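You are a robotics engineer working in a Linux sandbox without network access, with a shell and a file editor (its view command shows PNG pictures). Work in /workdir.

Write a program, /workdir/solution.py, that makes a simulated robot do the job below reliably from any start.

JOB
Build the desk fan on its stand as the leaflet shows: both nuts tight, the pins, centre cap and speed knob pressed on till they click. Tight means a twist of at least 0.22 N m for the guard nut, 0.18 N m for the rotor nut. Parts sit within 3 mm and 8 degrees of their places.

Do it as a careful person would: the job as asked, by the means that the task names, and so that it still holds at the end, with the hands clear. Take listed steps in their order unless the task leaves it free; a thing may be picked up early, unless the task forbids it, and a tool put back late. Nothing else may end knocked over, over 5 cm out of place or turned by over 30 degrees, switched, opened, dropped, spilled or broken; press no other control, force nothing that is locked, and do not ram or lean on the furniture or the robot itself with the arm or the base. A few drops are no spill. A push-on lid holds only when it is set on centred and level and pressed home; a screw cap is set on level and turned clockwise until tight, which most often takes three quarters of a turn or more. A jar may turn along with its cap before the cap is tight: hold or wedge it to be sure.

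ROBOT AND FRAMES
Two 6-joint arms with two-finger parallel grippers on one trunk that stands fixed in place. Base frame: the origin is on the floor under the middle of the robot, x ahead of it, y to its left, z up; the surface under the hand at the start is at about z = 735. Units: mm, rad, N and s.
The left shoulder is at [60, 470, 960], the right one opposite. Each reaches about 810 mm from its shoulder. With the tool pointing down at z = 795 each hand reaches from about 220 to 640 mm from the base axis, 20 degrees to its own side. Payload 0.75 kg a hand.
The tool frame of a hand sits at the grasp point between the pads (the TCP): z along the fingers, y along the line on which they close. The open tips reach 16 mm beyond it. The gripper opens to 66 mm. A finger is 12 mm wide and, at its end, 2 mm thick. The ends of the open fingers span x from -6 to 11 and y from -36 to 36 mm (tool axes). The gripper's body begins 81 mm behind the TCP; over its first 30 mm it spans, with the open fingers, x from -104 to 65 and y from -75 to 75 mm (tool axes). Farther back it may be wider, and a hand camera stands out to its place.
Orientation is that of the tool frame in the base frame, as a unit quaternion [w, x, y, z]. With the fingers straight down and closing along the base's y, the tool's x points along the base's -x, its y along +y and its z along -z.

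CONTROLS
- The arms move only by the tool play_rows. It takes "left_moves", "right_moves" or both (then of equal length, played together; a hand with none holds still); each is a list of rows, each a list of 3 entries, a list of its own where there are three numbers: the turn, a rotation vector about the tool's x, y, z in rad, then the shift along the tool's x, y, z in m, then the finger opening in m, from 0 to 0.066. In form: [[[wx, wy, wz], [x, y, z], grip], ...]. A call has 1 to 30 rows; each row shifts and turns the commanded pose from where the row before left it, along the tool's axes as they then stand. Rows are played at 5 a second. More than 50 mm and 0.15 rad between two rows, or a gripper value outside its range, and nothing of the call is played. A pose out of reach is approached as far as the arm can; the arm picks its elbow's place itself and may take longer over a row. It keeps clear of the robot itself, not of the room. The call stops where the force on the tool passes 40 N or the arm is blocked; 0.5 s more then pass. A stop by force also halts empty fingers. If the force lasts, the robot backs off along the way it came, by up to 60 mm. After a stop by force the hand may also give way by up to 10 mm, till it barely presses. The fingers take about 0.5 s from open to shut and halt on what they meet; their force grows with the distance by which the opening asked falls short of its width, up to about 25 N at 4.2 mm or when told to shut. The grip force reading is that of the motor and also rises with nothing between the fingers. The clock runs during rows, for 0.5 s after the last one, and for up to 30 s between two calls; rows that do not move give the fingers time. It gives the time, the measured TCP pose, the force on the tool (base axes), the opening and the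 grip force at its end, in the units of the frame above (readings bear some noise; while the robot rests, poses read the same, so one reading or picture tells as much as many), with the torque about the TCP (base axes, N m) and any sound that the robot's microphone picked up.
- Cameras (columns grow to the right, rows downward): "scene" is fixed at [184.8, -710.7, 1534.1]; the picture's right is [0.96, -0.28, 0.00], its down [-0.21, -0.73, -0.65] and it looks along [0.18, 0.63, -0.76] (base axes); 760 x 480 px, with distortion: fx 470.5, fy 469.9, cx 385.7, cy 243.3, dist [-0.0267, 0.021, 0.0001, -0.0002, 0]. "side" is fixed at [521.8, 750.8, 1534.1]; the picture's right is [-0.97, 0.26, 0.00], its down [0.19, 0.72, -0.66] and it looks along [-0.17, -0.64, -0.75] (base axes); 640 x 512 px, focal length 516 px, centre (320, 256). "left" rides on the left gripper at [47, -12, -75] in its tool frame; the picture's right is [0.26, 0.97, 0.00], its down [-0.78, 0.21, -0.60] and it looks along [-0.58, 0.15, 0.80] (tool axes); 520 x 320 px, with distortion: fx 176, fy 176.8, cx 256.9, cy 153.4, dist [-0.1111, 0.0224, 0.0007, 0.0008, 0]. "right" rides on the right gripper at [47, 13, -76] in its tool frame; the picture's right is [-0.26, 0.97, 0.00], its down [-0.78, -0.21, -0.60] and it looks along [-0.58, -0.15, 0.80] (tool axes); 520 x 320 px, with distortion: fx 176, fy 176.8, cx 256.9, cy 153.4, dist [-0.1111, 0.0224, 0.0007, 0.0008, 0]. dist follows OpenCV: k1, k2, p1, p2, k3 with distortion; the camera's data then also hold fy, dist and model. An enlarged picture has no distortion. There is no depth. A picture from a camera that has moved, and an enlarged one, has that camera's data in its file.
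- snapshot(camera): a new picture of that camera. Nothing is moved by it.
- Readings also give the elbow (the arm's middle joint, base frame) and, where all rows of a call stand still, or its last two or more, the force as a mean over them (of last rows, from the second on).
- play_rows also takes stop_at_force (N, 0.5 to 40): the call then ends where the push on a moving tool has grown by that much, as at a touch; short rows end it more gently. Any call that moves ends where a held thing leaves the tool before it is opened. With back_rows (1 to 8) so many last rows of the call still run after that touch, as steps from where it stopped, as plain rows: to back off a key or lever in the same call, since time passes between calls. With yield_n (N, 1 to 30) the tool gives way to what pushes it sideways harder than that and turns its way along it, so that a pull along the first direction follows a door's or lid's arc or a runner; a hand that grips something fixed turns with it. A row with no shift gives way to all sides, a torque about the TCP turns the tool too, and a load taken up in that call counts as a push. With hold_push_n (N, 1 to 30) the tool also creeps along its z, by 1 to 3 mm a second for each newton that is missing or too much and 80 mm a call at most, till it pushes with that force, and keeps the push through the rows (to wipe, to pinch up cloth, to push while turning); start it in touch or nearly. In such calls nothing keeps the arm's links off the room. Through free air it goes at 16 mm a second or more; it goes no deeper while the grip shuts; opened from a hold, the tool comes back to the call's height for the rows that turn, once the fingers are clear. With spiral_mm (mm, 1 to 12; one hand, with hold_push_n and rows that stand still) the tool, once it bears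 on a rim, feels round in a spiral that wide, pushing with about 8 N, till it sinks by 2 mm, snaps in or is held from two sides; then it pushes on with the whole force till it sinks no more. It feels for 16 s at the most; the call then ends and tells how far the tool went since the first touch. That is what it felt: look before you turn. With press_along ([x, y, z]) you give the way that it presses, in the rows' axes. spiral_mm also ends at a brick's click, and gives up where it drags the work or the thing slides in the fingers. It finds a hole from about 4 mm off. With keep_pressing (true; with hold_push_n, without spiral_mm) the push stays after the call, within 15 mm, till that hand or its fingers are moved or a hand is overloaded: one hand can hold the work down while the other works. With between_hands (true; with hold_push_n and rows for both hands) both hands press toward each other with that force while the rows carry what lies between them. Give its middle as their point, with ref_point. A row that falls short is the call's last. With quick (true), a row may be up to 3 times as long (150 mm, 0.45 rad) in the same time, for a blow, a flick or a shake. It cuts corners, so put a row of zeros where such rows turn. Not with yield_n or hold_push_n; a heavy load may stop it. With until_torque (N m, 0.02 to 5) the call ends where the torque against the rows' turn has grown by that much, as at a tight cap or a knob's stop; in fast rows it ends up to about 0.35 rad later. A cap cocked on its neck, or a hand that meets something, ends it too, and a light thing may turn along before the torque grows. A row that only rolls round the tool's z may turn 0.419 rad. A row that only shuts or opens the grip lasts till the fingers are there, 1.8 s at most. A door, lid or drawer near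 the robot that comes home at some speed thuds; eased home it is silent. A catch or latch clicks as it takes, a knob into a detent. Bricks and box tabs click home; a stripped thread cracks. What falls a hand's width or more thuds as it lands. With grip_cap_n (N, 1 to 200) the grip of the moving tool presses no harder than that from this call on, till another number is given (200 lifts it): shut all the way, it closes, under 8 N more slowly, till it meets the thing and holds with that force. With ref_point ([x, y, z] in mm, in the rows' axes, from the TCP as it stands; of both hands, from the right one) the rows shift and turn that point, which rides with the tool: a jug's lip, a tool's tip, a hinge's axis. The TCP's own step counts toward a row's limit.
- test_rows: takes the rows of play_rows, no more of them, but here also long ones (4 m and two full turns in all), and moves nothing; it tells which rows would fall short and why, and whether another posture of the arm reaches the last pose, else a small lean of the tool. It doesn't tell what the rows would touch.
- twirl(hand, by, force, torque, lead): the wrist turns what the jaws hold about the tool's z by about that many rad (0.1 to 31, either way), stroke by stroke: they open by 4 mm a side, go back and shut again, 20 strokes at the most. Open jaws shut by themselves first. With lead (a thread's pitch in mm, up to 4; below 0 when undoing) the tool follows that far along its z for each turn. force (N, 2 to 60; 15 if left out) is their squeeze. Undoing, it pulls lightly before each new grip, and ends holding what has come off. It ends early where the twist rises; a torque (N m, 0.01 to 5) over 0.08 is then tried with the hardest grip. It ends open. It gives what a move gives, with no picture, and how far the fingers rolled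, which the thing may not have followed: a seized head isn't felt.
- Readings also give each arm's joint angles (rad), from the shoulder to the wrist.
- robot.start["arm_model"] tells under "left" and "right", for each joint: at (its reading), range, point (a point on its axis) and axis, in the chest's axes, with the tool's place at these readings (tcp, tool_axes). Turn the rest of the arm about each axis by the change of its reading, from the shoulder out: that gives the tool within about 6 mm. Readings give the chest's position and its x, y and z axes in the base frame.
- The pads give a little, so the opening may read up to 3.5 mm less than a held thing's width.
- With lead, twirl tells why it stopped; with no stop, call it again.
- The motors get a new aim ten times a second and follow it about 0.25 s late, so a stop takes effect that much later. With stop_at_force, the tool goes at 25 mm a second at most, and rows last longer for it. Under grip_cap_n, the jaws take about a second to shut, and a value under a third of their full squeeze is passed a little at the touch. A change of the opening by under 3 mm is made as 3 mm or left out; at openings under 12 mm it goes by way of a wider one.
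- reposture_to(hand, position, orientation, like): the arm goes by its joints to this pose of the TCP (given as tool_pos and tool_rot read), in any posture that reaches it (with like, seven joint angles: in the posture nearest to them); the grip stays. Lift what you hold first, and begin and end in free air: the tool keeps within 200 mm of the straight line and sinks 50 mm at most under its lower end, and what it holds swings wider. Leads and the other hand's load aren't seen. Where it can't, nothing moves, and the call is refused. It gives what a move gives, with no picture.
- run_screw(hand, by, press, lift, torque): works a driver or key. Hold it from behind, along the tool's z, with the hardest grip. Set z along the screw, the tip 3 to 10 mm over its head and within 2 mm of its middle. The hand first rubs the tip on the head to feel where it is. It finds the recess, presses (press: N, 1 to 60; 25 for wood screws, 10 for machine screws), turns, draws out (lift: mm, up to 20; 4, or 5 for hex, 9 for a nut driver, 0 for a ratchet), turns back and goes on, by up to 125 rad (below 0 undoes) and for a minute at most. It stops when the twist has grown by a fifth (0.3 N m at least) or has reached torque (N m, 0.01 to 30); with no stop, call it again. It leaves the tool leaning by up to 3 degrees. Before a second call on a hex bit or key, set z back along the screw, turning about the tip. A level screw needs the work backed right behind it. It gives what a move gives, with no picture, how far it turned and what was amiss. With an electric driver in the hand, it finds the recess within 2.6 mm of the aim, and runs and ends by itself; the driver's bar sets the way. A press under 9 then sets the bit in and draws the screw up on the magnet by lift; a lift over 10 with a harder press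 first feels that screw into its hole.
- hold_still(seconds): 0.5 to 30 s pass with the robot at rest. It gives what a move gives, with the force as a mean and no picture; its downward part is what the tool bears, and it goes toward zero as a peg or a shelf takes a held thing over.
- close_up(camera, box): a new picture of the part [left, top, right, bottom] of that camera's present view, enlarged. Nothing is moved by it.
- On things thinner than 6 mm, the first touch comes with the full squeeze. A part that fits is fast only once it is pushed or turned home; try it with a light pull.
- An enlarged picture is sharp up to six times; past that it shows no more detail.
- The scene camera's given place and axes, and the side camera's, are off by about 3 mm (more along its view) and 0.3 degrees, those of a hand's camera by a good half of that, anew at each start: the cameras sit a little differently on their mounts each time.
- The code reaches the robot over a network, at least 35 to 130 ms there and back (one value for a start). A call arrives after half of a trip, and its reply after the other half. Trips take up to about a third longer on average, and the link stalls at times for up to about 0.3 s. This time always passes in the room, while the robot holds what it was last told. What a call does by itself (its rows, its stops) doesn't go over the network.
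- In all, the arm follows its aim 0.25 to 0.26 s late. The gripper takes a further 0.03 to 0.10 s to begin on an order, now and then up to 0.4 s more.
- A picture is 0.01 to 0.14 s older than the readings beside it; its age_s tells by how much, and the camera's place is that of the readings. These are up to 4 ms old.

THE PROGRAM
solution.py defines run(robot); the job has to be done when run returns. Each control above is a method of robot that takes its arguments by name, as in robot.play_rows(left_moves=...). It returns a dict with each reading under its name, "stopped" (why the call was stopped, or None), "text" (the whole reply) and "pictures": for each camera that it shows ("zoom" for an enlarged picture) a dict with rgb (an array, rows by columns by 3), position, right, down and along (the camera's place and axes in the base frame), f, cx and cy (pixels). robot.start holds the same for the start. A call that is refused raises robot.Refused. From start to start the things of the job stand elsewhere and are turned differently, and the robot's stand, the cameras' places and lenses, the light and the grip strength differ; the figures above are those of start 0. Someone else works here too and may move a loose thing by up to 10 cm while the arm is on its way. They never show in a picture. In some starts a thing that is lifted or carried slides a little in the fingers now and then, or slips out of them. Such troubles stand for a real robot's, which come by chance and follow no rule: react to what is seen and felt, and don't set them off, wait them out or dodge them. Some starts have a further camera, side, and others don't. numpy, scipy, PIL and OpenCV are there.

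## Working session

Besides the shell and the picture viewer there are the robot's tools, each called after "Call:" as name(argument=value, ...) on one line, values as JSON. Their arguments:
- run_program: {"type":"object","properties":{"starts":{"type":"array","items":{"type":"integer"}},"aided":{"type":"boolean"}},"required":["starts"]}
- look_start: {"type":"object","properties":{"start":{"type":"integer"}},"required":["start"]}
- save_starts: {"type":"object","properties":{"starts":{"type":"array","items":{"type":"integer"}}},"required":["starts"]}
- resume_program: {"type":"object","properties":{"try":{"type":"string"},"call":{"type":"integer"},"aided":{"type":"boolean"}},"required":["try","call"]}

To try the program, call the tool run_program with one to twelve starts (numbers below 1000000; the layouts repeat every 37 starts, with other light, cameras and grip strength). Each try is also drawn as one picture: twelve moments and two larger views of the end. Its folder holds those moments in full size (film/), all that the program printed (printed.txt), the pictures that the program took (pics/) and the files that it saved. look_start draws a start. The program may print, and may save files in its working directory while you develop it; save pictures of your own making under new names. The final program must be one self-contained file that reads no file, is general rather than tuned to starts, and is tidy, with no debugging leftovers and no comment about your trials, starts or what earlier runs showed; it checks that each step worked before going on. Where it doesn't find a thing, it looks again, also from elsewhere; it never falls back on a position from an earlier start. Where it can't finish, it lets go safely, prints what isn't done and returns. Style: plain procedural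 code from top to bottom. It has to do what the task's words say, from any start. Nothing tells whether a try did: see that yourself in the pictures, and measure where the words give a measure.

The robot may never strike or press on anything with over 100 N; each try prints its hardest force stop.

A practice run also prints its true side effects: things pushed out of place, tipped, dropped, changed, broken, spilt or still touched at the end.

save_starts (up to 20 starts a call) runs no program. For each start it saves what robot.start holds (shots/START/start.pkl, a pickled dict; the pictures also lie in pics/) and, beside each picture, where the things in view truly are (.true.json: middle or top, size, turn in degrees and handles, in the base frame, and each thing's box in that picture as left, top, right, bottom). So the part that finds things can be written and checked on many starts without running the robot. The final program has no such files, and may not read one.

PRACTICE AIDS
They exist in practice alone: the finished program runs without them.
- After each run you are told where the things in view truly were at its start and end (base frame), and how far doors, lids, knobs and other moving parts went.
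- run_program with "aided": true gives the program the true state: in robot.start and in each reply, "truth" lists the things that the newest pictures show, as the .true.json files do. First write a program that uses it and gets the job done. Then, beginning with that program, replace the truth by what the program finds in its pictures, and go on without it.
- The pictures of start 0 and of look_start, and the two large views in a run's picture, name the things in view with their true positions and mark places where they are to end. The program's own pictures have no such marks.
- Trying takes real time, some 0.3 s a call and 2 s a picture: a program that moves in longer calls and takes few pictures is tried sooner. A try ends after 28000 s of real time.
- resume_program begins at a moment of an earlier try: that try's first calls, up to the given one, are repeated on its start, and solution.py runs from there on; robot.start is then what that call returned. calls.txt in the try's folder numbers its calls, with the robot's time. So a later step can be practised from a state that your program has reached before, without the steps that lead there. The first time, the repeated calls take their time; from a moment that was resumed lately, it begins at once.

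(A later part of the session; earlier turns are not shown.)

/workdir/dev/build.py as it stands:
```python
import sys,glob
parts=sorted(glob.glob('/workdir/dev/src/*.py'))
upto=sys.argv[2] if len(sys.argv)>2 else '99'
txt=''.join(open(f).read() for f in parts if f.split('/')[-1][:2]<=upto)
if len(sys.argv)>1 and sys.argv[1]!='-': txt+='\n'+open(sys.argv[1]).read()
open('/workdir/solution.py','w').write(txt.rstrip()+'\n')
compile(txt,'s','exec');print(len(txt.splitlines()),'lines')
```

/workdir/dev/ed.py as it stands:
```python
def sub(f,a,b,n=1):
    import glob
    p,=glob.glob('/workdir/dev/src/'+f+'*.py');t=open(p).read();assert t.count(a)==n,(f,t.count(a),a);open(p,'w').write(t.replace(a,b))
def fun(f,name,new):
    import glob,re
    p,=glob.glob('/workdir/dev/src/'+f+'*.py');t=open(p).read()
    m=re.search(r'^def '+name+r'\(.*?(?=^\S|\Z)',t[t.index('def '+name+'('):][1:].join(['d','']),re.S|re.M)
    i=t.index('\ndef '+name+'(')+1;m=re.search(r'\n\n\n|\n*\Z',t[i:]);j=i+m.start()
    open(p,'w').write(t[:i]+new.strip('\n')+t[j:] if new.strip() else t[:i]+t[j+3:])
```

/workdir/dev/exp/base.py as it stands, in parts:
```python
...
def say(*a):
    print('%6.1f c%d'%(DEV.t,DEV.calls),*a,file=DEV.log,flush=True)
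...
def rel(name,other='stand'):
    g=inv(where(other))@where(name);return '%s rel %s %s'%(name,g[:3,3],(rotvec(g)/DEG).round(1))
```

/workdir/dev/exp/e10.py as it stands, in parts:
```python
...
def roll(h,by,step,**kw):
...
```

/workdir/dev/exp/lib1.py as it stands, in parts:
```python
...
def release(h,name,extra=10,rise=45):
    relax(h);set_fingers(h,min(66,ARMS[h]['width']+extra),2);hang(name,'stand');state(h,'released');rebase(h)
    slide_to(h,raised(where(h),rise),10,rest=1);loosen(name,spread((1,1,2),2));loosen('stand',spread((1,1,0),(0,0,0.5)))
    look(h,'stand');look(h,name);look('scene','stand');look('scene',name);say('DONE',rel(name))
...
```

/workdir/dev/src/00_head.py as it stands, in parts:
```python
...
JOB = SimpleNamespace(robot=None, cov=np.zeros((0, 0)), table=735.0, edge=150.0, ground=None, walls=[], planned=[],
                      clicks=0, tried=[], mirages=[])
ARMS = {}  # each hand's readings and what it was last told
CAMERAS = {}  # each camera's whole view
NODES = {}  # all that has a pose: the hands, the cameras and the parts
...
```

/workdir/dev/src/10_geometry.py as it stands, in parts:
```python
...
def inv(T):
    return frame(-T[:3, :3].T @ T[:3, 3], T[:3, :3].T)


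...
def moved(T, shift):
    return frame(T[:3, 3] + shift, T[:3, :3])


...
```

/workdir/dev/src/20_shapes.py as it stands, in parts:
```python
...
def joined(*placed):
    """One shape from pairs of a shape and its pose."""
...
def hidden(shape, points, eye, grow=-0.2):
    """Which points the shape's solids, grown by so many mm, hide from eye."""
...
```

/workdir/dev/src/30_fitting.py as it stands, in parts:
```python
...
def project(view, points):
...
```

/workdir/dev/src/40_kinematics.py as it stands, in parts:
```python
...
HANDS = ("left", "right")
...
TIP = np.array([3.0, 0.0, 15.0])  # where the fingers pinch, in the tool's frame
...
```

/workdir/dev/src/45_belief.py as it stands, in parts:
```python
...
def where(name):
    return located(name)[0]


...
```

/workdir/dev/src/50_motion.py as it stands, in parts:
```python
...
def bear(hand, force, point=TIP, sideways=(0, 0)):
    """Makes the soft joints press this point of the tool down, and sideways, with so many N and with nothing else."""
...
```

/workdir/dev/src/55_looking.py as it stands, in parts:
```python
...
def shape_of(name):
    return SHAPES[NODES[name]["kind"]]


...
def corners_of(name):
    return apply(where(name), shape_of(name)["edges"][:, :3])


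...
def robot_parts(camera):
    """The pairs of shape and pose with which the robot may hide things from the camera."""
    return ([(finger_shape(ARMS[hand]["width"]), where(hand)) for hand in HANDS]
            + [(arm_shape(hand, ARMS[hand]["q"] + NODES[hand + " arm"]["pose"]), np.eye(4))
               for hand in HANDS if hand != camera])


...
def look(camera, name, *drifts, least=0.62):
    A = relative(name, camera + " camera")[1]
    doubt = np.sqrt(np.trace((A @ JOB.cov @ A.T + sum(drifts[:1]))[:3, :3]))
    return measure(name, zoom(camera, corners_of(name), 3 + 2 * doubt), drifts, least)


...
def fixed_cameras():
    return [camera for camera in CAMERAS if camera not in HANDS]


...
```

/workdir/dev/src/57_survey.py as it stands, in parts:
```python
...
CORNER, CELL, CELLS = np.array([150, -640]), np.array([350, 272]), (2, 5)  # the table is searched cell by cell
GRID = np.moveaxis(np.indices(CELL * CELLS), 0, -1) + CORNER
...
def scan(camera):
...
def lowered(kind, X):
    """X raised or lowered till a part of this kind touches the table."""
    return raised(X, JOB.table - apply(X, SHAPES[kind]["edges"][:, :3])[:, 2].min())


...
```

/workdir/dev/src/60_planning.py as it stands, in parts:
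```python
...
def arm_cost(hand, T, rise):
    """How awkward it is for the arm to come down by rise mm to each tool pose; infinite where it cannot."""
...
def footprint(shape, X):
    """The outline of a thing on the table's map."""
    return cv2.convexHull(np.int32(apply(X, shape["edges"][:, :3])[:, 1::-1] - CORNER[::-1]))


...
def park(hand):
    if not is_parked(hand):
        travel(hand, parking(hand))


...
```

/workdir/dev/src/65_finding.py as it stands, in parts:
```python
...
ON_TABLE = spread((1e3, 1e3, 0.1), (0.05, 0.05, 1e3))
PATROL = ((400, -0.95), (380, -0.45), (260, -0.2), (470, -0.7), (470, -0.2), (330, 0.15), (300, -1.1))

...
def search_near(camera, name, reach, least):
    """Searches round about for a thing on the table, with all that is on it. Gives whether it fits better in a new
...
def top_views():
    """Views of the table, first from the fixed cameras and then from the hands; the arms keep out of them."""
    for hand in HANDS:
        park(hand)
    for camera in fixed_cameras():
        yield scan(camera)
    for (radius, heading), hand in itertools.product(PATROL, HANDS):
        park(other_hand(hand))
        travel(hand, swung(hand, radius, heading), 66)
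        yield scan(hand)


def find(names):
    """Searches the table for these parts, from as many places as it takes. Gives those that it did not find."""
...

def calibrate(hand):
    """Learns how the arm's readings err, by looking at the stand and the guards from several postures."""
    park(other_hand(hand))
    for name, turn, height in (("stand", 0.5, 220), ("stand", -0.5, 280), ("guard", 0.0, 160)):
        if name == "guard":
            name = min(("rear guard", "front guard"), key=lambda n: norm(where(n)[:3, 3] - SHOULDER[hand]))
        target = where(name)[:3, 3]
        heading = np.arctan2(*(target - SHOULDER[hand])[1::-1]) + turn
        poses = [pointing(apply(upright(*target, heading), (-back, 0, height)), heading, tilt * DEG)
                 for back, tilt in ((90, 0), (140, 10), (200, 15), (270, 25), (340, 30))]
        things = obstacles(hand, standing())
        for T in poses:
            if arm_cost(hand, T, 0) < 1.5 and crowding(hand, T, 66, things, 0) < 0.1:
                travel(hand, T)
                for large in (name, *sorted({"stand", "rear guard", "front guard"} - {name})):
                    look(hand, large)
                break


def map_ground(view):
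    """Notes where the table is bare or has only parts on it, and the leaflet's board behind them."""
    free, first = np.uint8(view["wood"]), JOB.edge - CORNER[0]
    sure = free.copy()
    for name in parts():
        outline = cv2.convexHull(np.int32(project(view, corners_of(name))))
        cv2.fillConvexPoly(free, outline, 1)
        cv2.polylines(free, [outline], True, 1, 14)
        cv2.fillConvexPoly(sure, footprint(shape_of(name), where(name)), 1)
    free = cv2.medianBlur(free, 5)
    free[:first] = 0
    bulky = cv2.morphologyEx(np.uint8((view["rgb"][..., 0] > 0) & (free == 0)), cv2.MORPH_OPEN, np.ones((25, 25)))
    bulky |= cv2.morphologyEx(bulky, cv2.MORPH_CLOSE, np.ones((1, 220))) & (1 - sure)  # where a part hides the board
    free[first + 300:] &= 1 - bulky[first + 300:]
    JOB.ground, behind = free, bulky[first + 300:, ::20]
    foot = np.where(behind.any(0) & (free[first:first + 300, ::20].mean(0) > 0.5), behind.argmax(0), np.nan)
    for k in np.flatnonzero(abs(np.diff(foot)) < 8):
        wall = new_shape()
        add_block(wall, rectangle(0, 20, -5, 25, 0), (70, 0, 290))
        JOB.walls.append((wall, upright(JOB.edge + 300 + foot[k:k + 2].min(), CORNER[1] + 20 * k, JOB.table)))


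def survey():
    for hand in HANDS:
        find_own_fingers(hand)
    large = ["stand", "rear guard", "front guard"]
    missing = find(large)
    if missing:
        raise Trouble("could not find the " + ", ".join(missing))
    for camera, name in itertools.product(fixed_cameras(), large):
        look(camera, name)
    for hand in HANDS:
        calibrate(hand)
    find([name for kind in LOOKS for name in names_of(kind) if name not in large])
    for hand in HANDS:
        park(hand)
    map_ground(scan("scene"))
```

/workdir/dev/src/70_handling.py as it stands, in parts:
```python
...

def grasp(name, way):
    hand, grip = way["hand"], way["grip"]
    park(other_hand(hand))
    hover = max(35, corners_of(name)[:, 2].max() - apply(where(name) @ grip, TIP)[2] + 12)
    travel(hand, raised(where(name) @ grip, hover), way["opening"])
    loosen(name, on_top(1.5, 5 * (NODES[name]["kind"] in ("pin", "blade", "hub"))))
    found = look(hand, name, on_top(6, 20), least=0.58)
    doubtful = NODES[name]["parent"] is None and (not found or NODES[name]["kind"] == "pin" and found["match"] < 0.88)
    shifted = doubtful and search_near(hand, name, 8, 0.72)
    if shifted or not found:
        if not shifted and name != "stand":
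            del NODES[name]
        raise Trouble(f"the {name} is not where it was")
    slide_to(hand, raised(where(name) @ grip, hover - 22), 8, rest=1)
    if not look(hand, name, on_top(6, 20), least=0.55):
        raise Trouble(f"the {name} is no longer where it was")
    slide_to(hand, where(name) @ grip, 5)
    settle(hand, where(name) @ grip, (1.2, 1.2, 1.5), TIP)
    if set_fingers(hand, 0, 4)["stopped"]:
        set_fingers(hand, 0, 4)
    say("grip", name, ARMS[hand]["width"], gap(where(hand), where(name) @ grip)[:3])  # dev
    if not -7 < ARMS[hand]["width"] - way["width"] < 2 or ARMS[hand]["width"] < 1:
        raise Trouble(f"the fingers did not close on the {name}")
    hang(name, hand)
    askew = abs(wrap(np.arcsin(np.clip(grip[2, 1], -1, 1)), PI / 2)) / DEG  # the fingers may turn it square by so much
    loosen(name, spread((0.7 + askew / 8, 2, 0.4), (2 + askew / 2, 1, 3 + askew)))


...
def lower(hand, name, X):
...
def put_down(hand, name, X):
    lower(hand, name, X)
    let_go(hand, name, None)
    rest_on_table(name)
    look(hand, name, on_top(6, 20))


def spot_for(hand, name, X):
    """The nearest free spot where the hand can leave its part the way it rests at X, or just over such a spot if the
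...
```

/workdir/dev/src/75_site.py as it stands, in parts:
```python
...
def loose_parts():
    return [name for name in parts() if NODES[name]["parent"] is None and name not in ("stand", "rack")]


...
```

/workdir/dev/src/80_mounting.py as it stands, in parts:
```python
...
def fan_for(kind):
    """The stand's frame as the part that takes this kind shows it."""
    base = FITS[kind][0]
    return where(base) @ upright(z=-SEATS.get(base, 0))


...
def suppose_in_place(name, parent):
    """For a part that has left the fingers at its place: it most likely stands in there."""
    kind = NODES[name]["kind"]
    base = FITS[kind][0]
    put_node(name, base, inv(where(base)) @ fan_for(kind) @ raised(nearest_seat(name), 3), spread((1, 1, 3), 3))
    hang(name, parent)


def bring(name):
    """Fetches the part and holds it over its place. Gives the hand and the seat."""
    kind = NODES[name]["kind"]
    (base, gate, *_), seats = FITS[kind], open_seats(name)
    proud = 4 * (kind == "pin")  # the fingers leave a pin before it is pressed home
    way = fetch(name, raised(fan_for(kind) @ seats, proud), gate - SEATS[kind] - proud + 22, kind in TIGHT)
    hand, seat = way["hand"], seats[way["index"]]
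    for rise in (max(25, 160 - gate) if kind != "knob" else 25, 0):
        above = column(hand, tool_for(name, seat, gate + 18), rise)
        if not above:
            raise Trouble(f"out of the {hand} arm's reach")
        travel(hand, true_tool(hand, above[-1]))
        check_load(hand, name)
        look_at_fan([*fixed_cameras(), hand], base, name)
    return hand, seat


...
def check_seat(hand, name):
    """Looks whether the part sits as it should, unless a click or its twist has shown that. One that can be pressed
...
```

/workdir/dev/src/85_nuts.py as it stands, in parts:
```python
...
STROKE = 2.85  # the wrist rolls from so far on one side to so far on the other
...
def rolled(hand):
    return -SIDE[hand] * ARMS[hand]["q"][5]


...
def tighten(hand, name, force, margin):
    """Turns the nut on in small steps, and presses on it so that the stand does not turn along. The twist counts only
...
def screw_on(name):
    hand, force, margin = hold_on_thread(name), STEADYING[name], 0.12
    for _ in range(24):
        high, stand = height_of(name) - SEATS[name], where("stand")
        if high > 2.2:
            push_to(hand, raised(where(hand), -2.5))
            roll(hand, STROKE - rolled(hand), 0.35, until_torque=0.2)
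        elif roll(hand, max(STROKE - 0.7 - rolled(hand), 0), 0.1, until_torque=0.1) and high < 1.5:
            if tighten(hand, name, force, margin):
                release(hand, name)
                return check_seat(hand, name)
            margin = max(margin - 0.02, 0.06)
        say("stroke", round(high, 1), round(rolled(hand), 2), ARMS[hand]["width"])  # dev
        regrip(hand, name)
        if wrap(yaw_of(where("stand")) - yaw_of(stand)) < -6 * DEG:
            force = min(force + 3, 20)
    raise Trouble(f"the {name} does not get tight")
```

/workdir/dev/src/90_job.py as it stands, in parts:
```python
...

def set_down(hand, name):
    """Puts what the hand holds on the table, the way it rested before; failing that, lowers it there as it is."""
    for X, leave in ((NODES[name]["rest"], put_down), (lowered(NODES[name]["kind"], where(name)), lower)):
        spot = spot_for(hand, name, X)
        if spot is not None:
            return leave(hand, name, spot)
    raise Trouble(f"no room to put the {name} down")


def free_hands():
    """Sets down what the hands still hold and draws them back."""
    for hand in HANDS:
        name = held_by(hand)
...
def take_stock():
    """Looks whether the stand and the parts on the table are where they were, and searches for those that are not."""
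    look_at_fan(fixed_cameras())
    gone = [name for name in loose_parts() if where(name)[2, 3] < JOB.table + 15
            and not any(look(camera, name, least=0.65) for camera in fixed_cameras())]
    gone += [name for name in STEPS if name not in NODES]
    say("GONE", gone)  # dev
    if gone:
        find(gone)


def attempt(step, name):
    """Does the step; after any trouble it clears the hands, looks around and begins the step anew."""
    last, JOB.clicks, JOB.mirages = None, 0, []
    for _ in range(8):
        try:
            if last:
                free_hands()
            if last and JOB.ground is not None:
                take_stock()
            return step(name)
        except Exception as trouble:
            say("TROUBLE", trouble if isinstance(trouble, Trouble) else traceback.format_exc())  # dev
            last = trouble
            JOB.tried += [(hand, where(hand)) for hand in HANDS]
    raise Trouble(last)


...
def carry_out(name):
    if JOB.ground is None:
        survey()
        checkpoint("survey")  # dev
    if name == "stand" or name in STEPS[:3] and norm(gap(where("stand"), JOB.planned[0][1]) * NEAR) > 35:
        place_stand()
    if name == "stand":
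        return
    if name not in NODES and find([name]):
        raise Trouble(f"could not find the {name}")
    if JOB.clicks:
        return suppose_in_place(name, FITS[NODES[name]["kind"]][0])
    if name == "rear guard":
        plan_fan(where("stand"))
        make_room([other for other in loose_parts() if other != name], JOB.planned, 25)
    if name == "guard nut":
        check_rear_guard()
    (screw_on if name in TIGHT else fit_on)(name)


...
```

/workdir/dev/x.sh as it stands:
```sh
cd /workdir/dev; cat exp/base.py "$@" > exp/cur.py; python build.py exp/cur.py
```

```bash
cd /workdir; cp -r dev/src dev/src_053; grep -n "def hidden" -A25 dev/src/*.py | head -50; python - <<'E'
import sys; sys.path.insert(0,'/workdir/dev')
from ed import *
sub('55','''    return [camera for camera in CAMERAS if camera not in HANDS]''','''    return sorted(set(CAMERAS) - set(HANDS))''')
sub('65','''PATROL = (''','''LARGE = ("stand", "rear guard", "front guard")
PATROL = (''')
sub('65','''def calibrate(hand):
''','''def look_at_large(camera, first):
    """Looks at the stand and the guards. The stand may have been seen with its foot hidden, and so a quarter off."""
    found = [look(camera, name) for name in dict.fromkeys((first, *LARGE))]
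    if first == "stand" and not (found[0] and found[0]["match"] > 0.7):
        search_near(camera, "stand", 8, 0.78)


def calibrate(hand):
''')
sub('65','''                for large in (name, *sorted({"stand", "rear guard", "front guard"} - {name})):
                    look(hand, large)
''','''                look_at_large(hand, name)
''')
sub('65','''min(("rear guard", "front guard"), key''','''min(LARGE[1:], key''')
sub('65','''def map_ground(view):
    """Notes where the table is bare or has only parts on it, and the leaflet's board behind them."""
    free, first = np.uint8(view["wood"]), JOB.edge - CORNER[0]
    sure = free.copy()
    for name in parts():
        outline = cv2.convexHull(np.int32(project(view, corners_of(name))))
        cv2.fillConvexPoly(free, outline, 1)
        cv2.polylines(free, [outline], True, 1, 14)
        cv2.fillConvexPoly(sure, footprint(shape_of(name), where(name)), 1)
    free = cv2.medianBlur(free, 5)
    free[:first] = 0
''','''def ground_in(view):
    """Where the top view shows the bare table or parts on it, and where it tells nothing."""
    free = np.uint8(view["wood"])
    for name in parts():
        outline = cv2.convexHull(np.int32(project(view, corners_of(name))))
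        cv2.fillConvexPoly(free, outline, 1)
        cv2.polylines(free, [outline], True, 1, 14)
    points = np.c_[GRID[2::5, 2::5].reshape(-1, 2), np.full(free.size // 25, JOB.table)]
    covered = hidden(joined(*robot_parts(view["camera"])), points, view["pose"][:3, 3]).reshape(len(free) // 5, -1)
    free = cv2.medianBlur(free, 5)
    return free, (free == 0) & (covered.repeat(5, 0).repeat(5, 1) | (view["rgb"][..., 0] == 0))


def map_ground():
    """Notes where the table is bare or has only parts on it, and the leaflet's board behind them. Further views fill
    in what the arms hide from the first one."""
    views = top_views()
    view = next(views)
    (free, unseen), sure, first = ground_in(view), np.uint8(view["wood"]), JOB.edge - CORNER[0]
    for _ in range(7):
        say("UNSEEN", unseen[first:450, 190:-270].mean())  # dev
        if unseen[first:450, 190:-270].mean() < 0.01:
            break
        bare, covered = ground_in(next(views))
        free, unseen = free | bare & unseen, unseen & covered
    for name in parts():
        cv2.fillConvexPoly(sure, footprint(shape_of(name), where(name)), 1)
    free[:first] = 0
''')
sub('65','''    large = ["stand", "rear guard", "front guard"]
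    missing = find(large)
''','''    missing = find(LARGE)
''')
sub('65','''    for camera, name in itertools.product(fixed_cameras(), large):
        look(camera, name)
''','''    for camera in fixed_cameras():
        look_at_large(camera, "stand")
''')
sub('65','''if name not in large])
    for hand in HANDS:
        park(hand)
    map_ground(scan("scene"))
''','''if name not in LARGE])
    map_ground()
''')
sub('70','''    doubtful = NODES[name]["parent"] is None and (not found or NODES[name]["kind"] == "pin" and found["match"] < 0.88)
    shifted = doubtful and search_near(hand, name, 8, 0.72)
''','''    doubtful = not found or NODES[name]["kind"] == "pin" and found["match"] < 0.88
    shifted = doubtful and is_on_table(name) and search_near(hand, name, 8, 0.72)
''')
sub('70','''def grasp(name, way):
''','''def is_on_table(name):
    return NODES[name]["parent"] is None and corners_of(name)[:, 2].min() < JOB.table + 10


def grasp(name, way):
''')
sub('90','''    gone = [name for name in loose_parts() if where(name)[2, 3] < JOB.table + 15
            and not any(look(camera, name, least=0.65) for camera in fixed_cameras())]
''','''    gone = [name for name in loose_parts()
            if is_on_table(name) and not any(look(camera, name, least=0.65) for camera in fixed_cameras())]
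''')
fun('90','set_down','''def set_down(hand, name):
    """Puts what the hand holds on the table, the way it rested before; failing that, lowers it there as it is. If
    there is no free spot, it goes back to where it was."""
    rest, as_held = NODES[name]["rest"], lowered(NODES[name]["kind"], where(name))
    for X, leave in ((rest, put_down), (as_held, lower)):
        spot = spot_for(hand, name, X)
        if spot is not None:
            return leave(hand, name, spot)
    if arm_cost(hand, rest @ inv(NODES[name]["pose"]), 18) < np.inf:
        return put_down(hand, name, rest)
    return lower(hand, name, moved(as_held, (rest - as_held)[:3, 3] * (1, 1, 0)))
''')
sub('80','''    hand, seat = way["hand"], seats[way["index"]]
''','''    hand, seat = way["hand"], seats[way["index"]]
    JOB.brought = dict(NODES[name], parent=base, pose=inv(where(base)) @ fan_for(kind) @ seat)
''')
sub('90','''    if name not in NODES and find([name]):
''','''    if JOB.brought and (JOB.mirages or name not in NODES):  # it is not on the table, so it may be on the fan after all
        NODES[name], JOB.brought = JOB.brought, None
        suppose_in_place(name, NODES[name]["parent"])
        say("RECALL", rel(name))  # dev
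    if name not in NODES and find([name]):
''')
sub('90','''last, JOB.clicks, JOB.mirages = None, 0, []''','''last, JOB.clicks, JOB.mirages, JOB.brought = None, 0, [], None''')
sub('00','''mirages=[])''','''mirages=[], brought=None)''')
sub('85','''        elif roll(hand, max(STROKE - 0.7 - rolled(hand), 0), 0.1, until_torque=0.1) and high < 1.5:
            if tighten(hand, name, force, margin):
                release(hand, name)
                return check_seat(hand, name)
            margin = max(margin - 0.02, 0.06)
''','''        else:
            bear(hand, 3, (0, 0, TIP[2]))
            if roll(hand, max(STROKE - 0.7 - rolled(hand), 0), 0.1, until_torque=0.1) and high < 1.5:
                if tighten(hand, name, force, margin):
                    release(hand, name)
                    return check_seat(hand, name)
                margin = max(margin - 0.02, 0.06)
''')
E
cat dev/exp/base.py dev/exp/r2.py dev/exp/none.py dev/exp/noside.py; cat dev/x.sh
```

```text
dev/src/20_shapes.py:90:def hidden(shape, points, eye, grow=-0.2):
dev/src/20_shapes.py-91-    """Which points the shape's solids, grown by so many mm, hide from eye."""
dev/src/20_shapes.py-92-    ray = eye - points
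dev/src/20_shapes.py-93-    out = np.zeros(len(points), bool)
dev/src/20_shapes.py-94-    with np.errstate(all="ignore"):
dev/src/20_shapes.py-95-        for planes in shape["blocks"]:
dev/src/20_shapes.py-96-            rate = ray @ planes[:, :3].T
dev/src/20_shapes.py-97-            t = (planes[:, 3] + grow - points @ planes[:, :3].T) / rate
dev/src/20_shapes.py-98-            out |= np.where(rate < 0, t, 0).max(1, initial=0) < np.where(rate >= 0, t, 1).min(1, initial=1)
dev/src/20_shapes.py-99-        t = shape["tubes"]
dev/src/20_shapes.py-100-        axis, length = unit(t[:, 3:6] - t[:, :3]), norm(t[:, 3:6] - t[:, :3], axis=1)
dev/src/20_shapes.py-101-        along, rate = points @ axis.T - (t[:, :3] * axis).sum(1), ray @ axis.T
dev/src/20_shapes.py-102-        ends = (-grow - along) / rate, (length + grow - along) / rate
dev/src/20_shapes.py-103-        a = (ray ** 2).sum(1)[:, None] - rate ** 2
dev/src/20_shapes.py-104-        b = ((points * ray).sum(1)[:, None] - ray @ t[:, :3].T - along * rate) / a
dev/src/20_shapes.py-105-        c = (points ** 2).sum(1)[:, None] - 2 * points @ t[:, :3].T + (t[:, :3] ** 2).sum(1) - along ** 2
dev/src/20_shapes.py-106-        half = np.sqrt(b ** 2 - (c - (t[:, 6:8].min(1) + grow) ** 2) / a)
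dev/src/20_shapes.py-107-        enter = np.maximum(np.maximum(np.minimum(*ends), -b - half), 0)
dev/src/20_shapes.py-108-        leave = np.minimum(np.minimum(np.maximum(*ends), -b + half), 1)
dev/src/20_shapes.py-109-        half = np.sqrt(b ** 2 - (c - (t[:, 8] - grow) ** 2) / a)
dev/src/20_shapes.py-110-        through = (t[:, 8] > 0) & (enter > -b - half) & (leave < -b + half)
dev/src/20_shapes.py-111-    return out | ((enter < leave) & ~through).any(1)
dev/src/20_shapes.py-112-
dev/src/20_shapes.py-113-
import gzip, pickle, traceback, os, time
np.set_printoptions(precision=2,suppress=True,linewidth=200)
DEV=SimpleNamespace(n=0,log=open('log.txt','w'),data=[],t=0.0,calls=0,hand=None,real=time.time())
def say(*a):
    print('%6.1f c%d'%(DEV.t,DEV.calls),*a,file=DEV.log,flush=True)
def drawn(view, items, screen=None, text=None):
    im=view['rgb'][:,:,::-1].astype(np.float32);im=np.ascontiguousarray(np.clip(im*np.clip(110/im.mean(),1,2.5),0,255).astype(np.uint8))
    for k,(shape,X) in enumerate(items):
        m=sample(shape,X,view,screen,5.0,900)
        if not len(m['w']): continue
        uv,n,J=imaged(m,X,view);off,cl=nearest_edges(view,uv,n,2.5)
        for p,ok in zip(uv,(cl>0.5)&(abs(off)<1.3)):
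            cv2.circle(im,tuple(int(v) for v in np.round(p*16)),12,(0,255,0) if ok else (0,0,255),-1,cv2.LINE_AA,4)
    if text: cv2.putText(im,text,(3,14),0,0.5,(0,255,255),1)
    return im
def seen(name,view,shape,found,screen,good,X):
    DEV.n+=1;g=gap(X,found['pose'])
    txt='%03d %s %s m%.2f n%d s%.0f %s'%(DEV.n,view['camera'],name,found['match'],found['count'],found['surprise'],'' if good else 'BAD')
    say('  see',txt,g[:3].round(1),(g[3:]/DEG).round(1))
    cv2.imwrite('v%03d.jpg'%DEV.n,drawn(view,[(shape,found['pose'])],screen,txt),[1,85])
    if view['camera'] in HANDS: DEV.data.append(dict(n=DEV.n,name=name,cam=view['camera'],q=ARMS[view['camera']]['q'].copy(),rel=inv(view['pose'])@found['pose'],R=view['pose'][:3,:3],info=found['info'],good=good,parent=NODES[name]['parent'],match=found['match']))
def photo(camera,p,size=30,text=''):
    v=zoom(camera,np.array([p],float),size)
    if v is not None:
        DEV.n+=1;cv2.imwrite('v%03d.jpg'%DEV.n,drawn(v,[],None,'%03d %s'%(DEV.n,text)),[1,85]);say('  photo',DEV.n,camera,text)
class Spy:
    def __init__(s,r): s.r=r;s.start=r.start;s.Refused=r.Refused
    def __getattr__(s,k):
        def f(**kw):
            r=getattr(s.r,k)(**kw);DEV.calls+=1
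            if 'time' in r:
                DEV.t=r['time']
                extra=[l for l in r['text'].split('\n') if not l.startswith(('stop','time:','left_','right_','chest','left joints allow','right joints allow'))]
                if extra or r.get('stopped'): say('  <',k,r.get('stopped'),extra)
            return r
        return f
KIND={'fan stand':'stand','brass spacer':'spacer','rotor hub':'hub','fan blade':'blade','hub cover':'cover','guard pin':'pin'}
def true_pose(t):
    k=KIND.get(t['name'],t['name']);X=upright(*t['centre'][:2],735,t['yaw']*DEG)
    if k=='stand': X=X@upright(0,35)
    if k=='blade': X=X@upright(-29,0)
    if k=='pin': X=X@frame((0,0,6.45),rot((0,PI/2,0)))
    return k,X
def from_truth(truth):
    n={}
    for t in truth:
        k,X=true_pose(t);n[k]=n.get(k,0)+1
        add_node(k+(' %d'%n[k] if k in('blade','pin') else ''),None,X,spread((2,2,0.1),(0.05,0.05,0.01 if k in ROUND and k!='pin' else 3)),kind=k)
job_run=run
def main(robot): job_run(robot)
def run(robot):
    try: main(Spy(robot))
    except Exception: print(traceback.format_exc().strip().split("\n")[-1][:150]);say(traceback.format_exc())
    say('end; real',round(time.time()-DEV.real))
    pickle.dump((DEV.data,NODES,JOB.cov,ARMS,CAMERAS and {k:{a:b for a,b in v.items() if a in('pose','f','dist','centre','size')} for k,v in CAMERAS.items()}),open('state.pkl','wb'))
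def checkpoint(tag):
    cams={k:{a:b for a,b in v.items() if a in('pose','f','dist','centre','size')} for k,v in CAMERAS.items()}
    job={k:v for k,v in vars(JOB).items() if k!='robot'}
    with gzip.open('ck_%s.pkl.gz'%tag.replace(' ','_'),'wb') as f: pickle.dump((NODES,ARMS,cams,job,DEV.calls,DEV.t),f)
    say('CHECKPOINT',tag,'real',round(time.time()-DEV.real))
def restore(robot,path):
    n,a,c,job,DEV.calls,DEV.t=pickle.load(gzip.open(path));NODES.update(n);ARMS.update(a);CAMERAS.update(c);vars(JOB).update(job);JOB.robot=robot
def azimuth(hand,p): return np.arctan2(*(np.array(p)-SHOULDER[hand])[1::-1])
def state(h,tag=''):
    a=ARMS[h];say(tag,'tip',apply(where(h),TIP).round(1),'w',a['width'],'F',a['force'],'pre',gap(tool_at(h,a['q']),tool_at(h,a['aim']-SAG))[:3].round(1))
def rel(name,other='stand'):
    g=inv(where(other))@where(name);return '%s rel %s %s'%(name,g[:3,3],(rotvec(g)/DEG).round(1))
def resume(robot,path,steps):
    restore(robot,path)
    for name in steps:
        say('=====',name);attempt(carry_out,name);checkpoint(name)
    free_hands()
def main(robot): resume(robot,'/workdir/runs/043_start10/ck_cover.pkl.gz',STEPS[STEPS.index('rotor nut'):])
def main(robot):
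    if int(robot.start['left_tool_pos'][0]*10)%2:
        robot.start=dict(robot.start,pictures={k:v for k,v in robot.start['pictures'].items() if k!='side'});say('NO SIDE')
    job_run(robot)
cd /workdir/dev; cat exp/base.py "$@" > exp/cur.py; python build.py exp/cur.py
```

```bash
cd /workdir; dev/x.sh exp/noside.py; python -c "import ast;ast.parse(open('solution.py').read())"
```

```text
2590 lines
```

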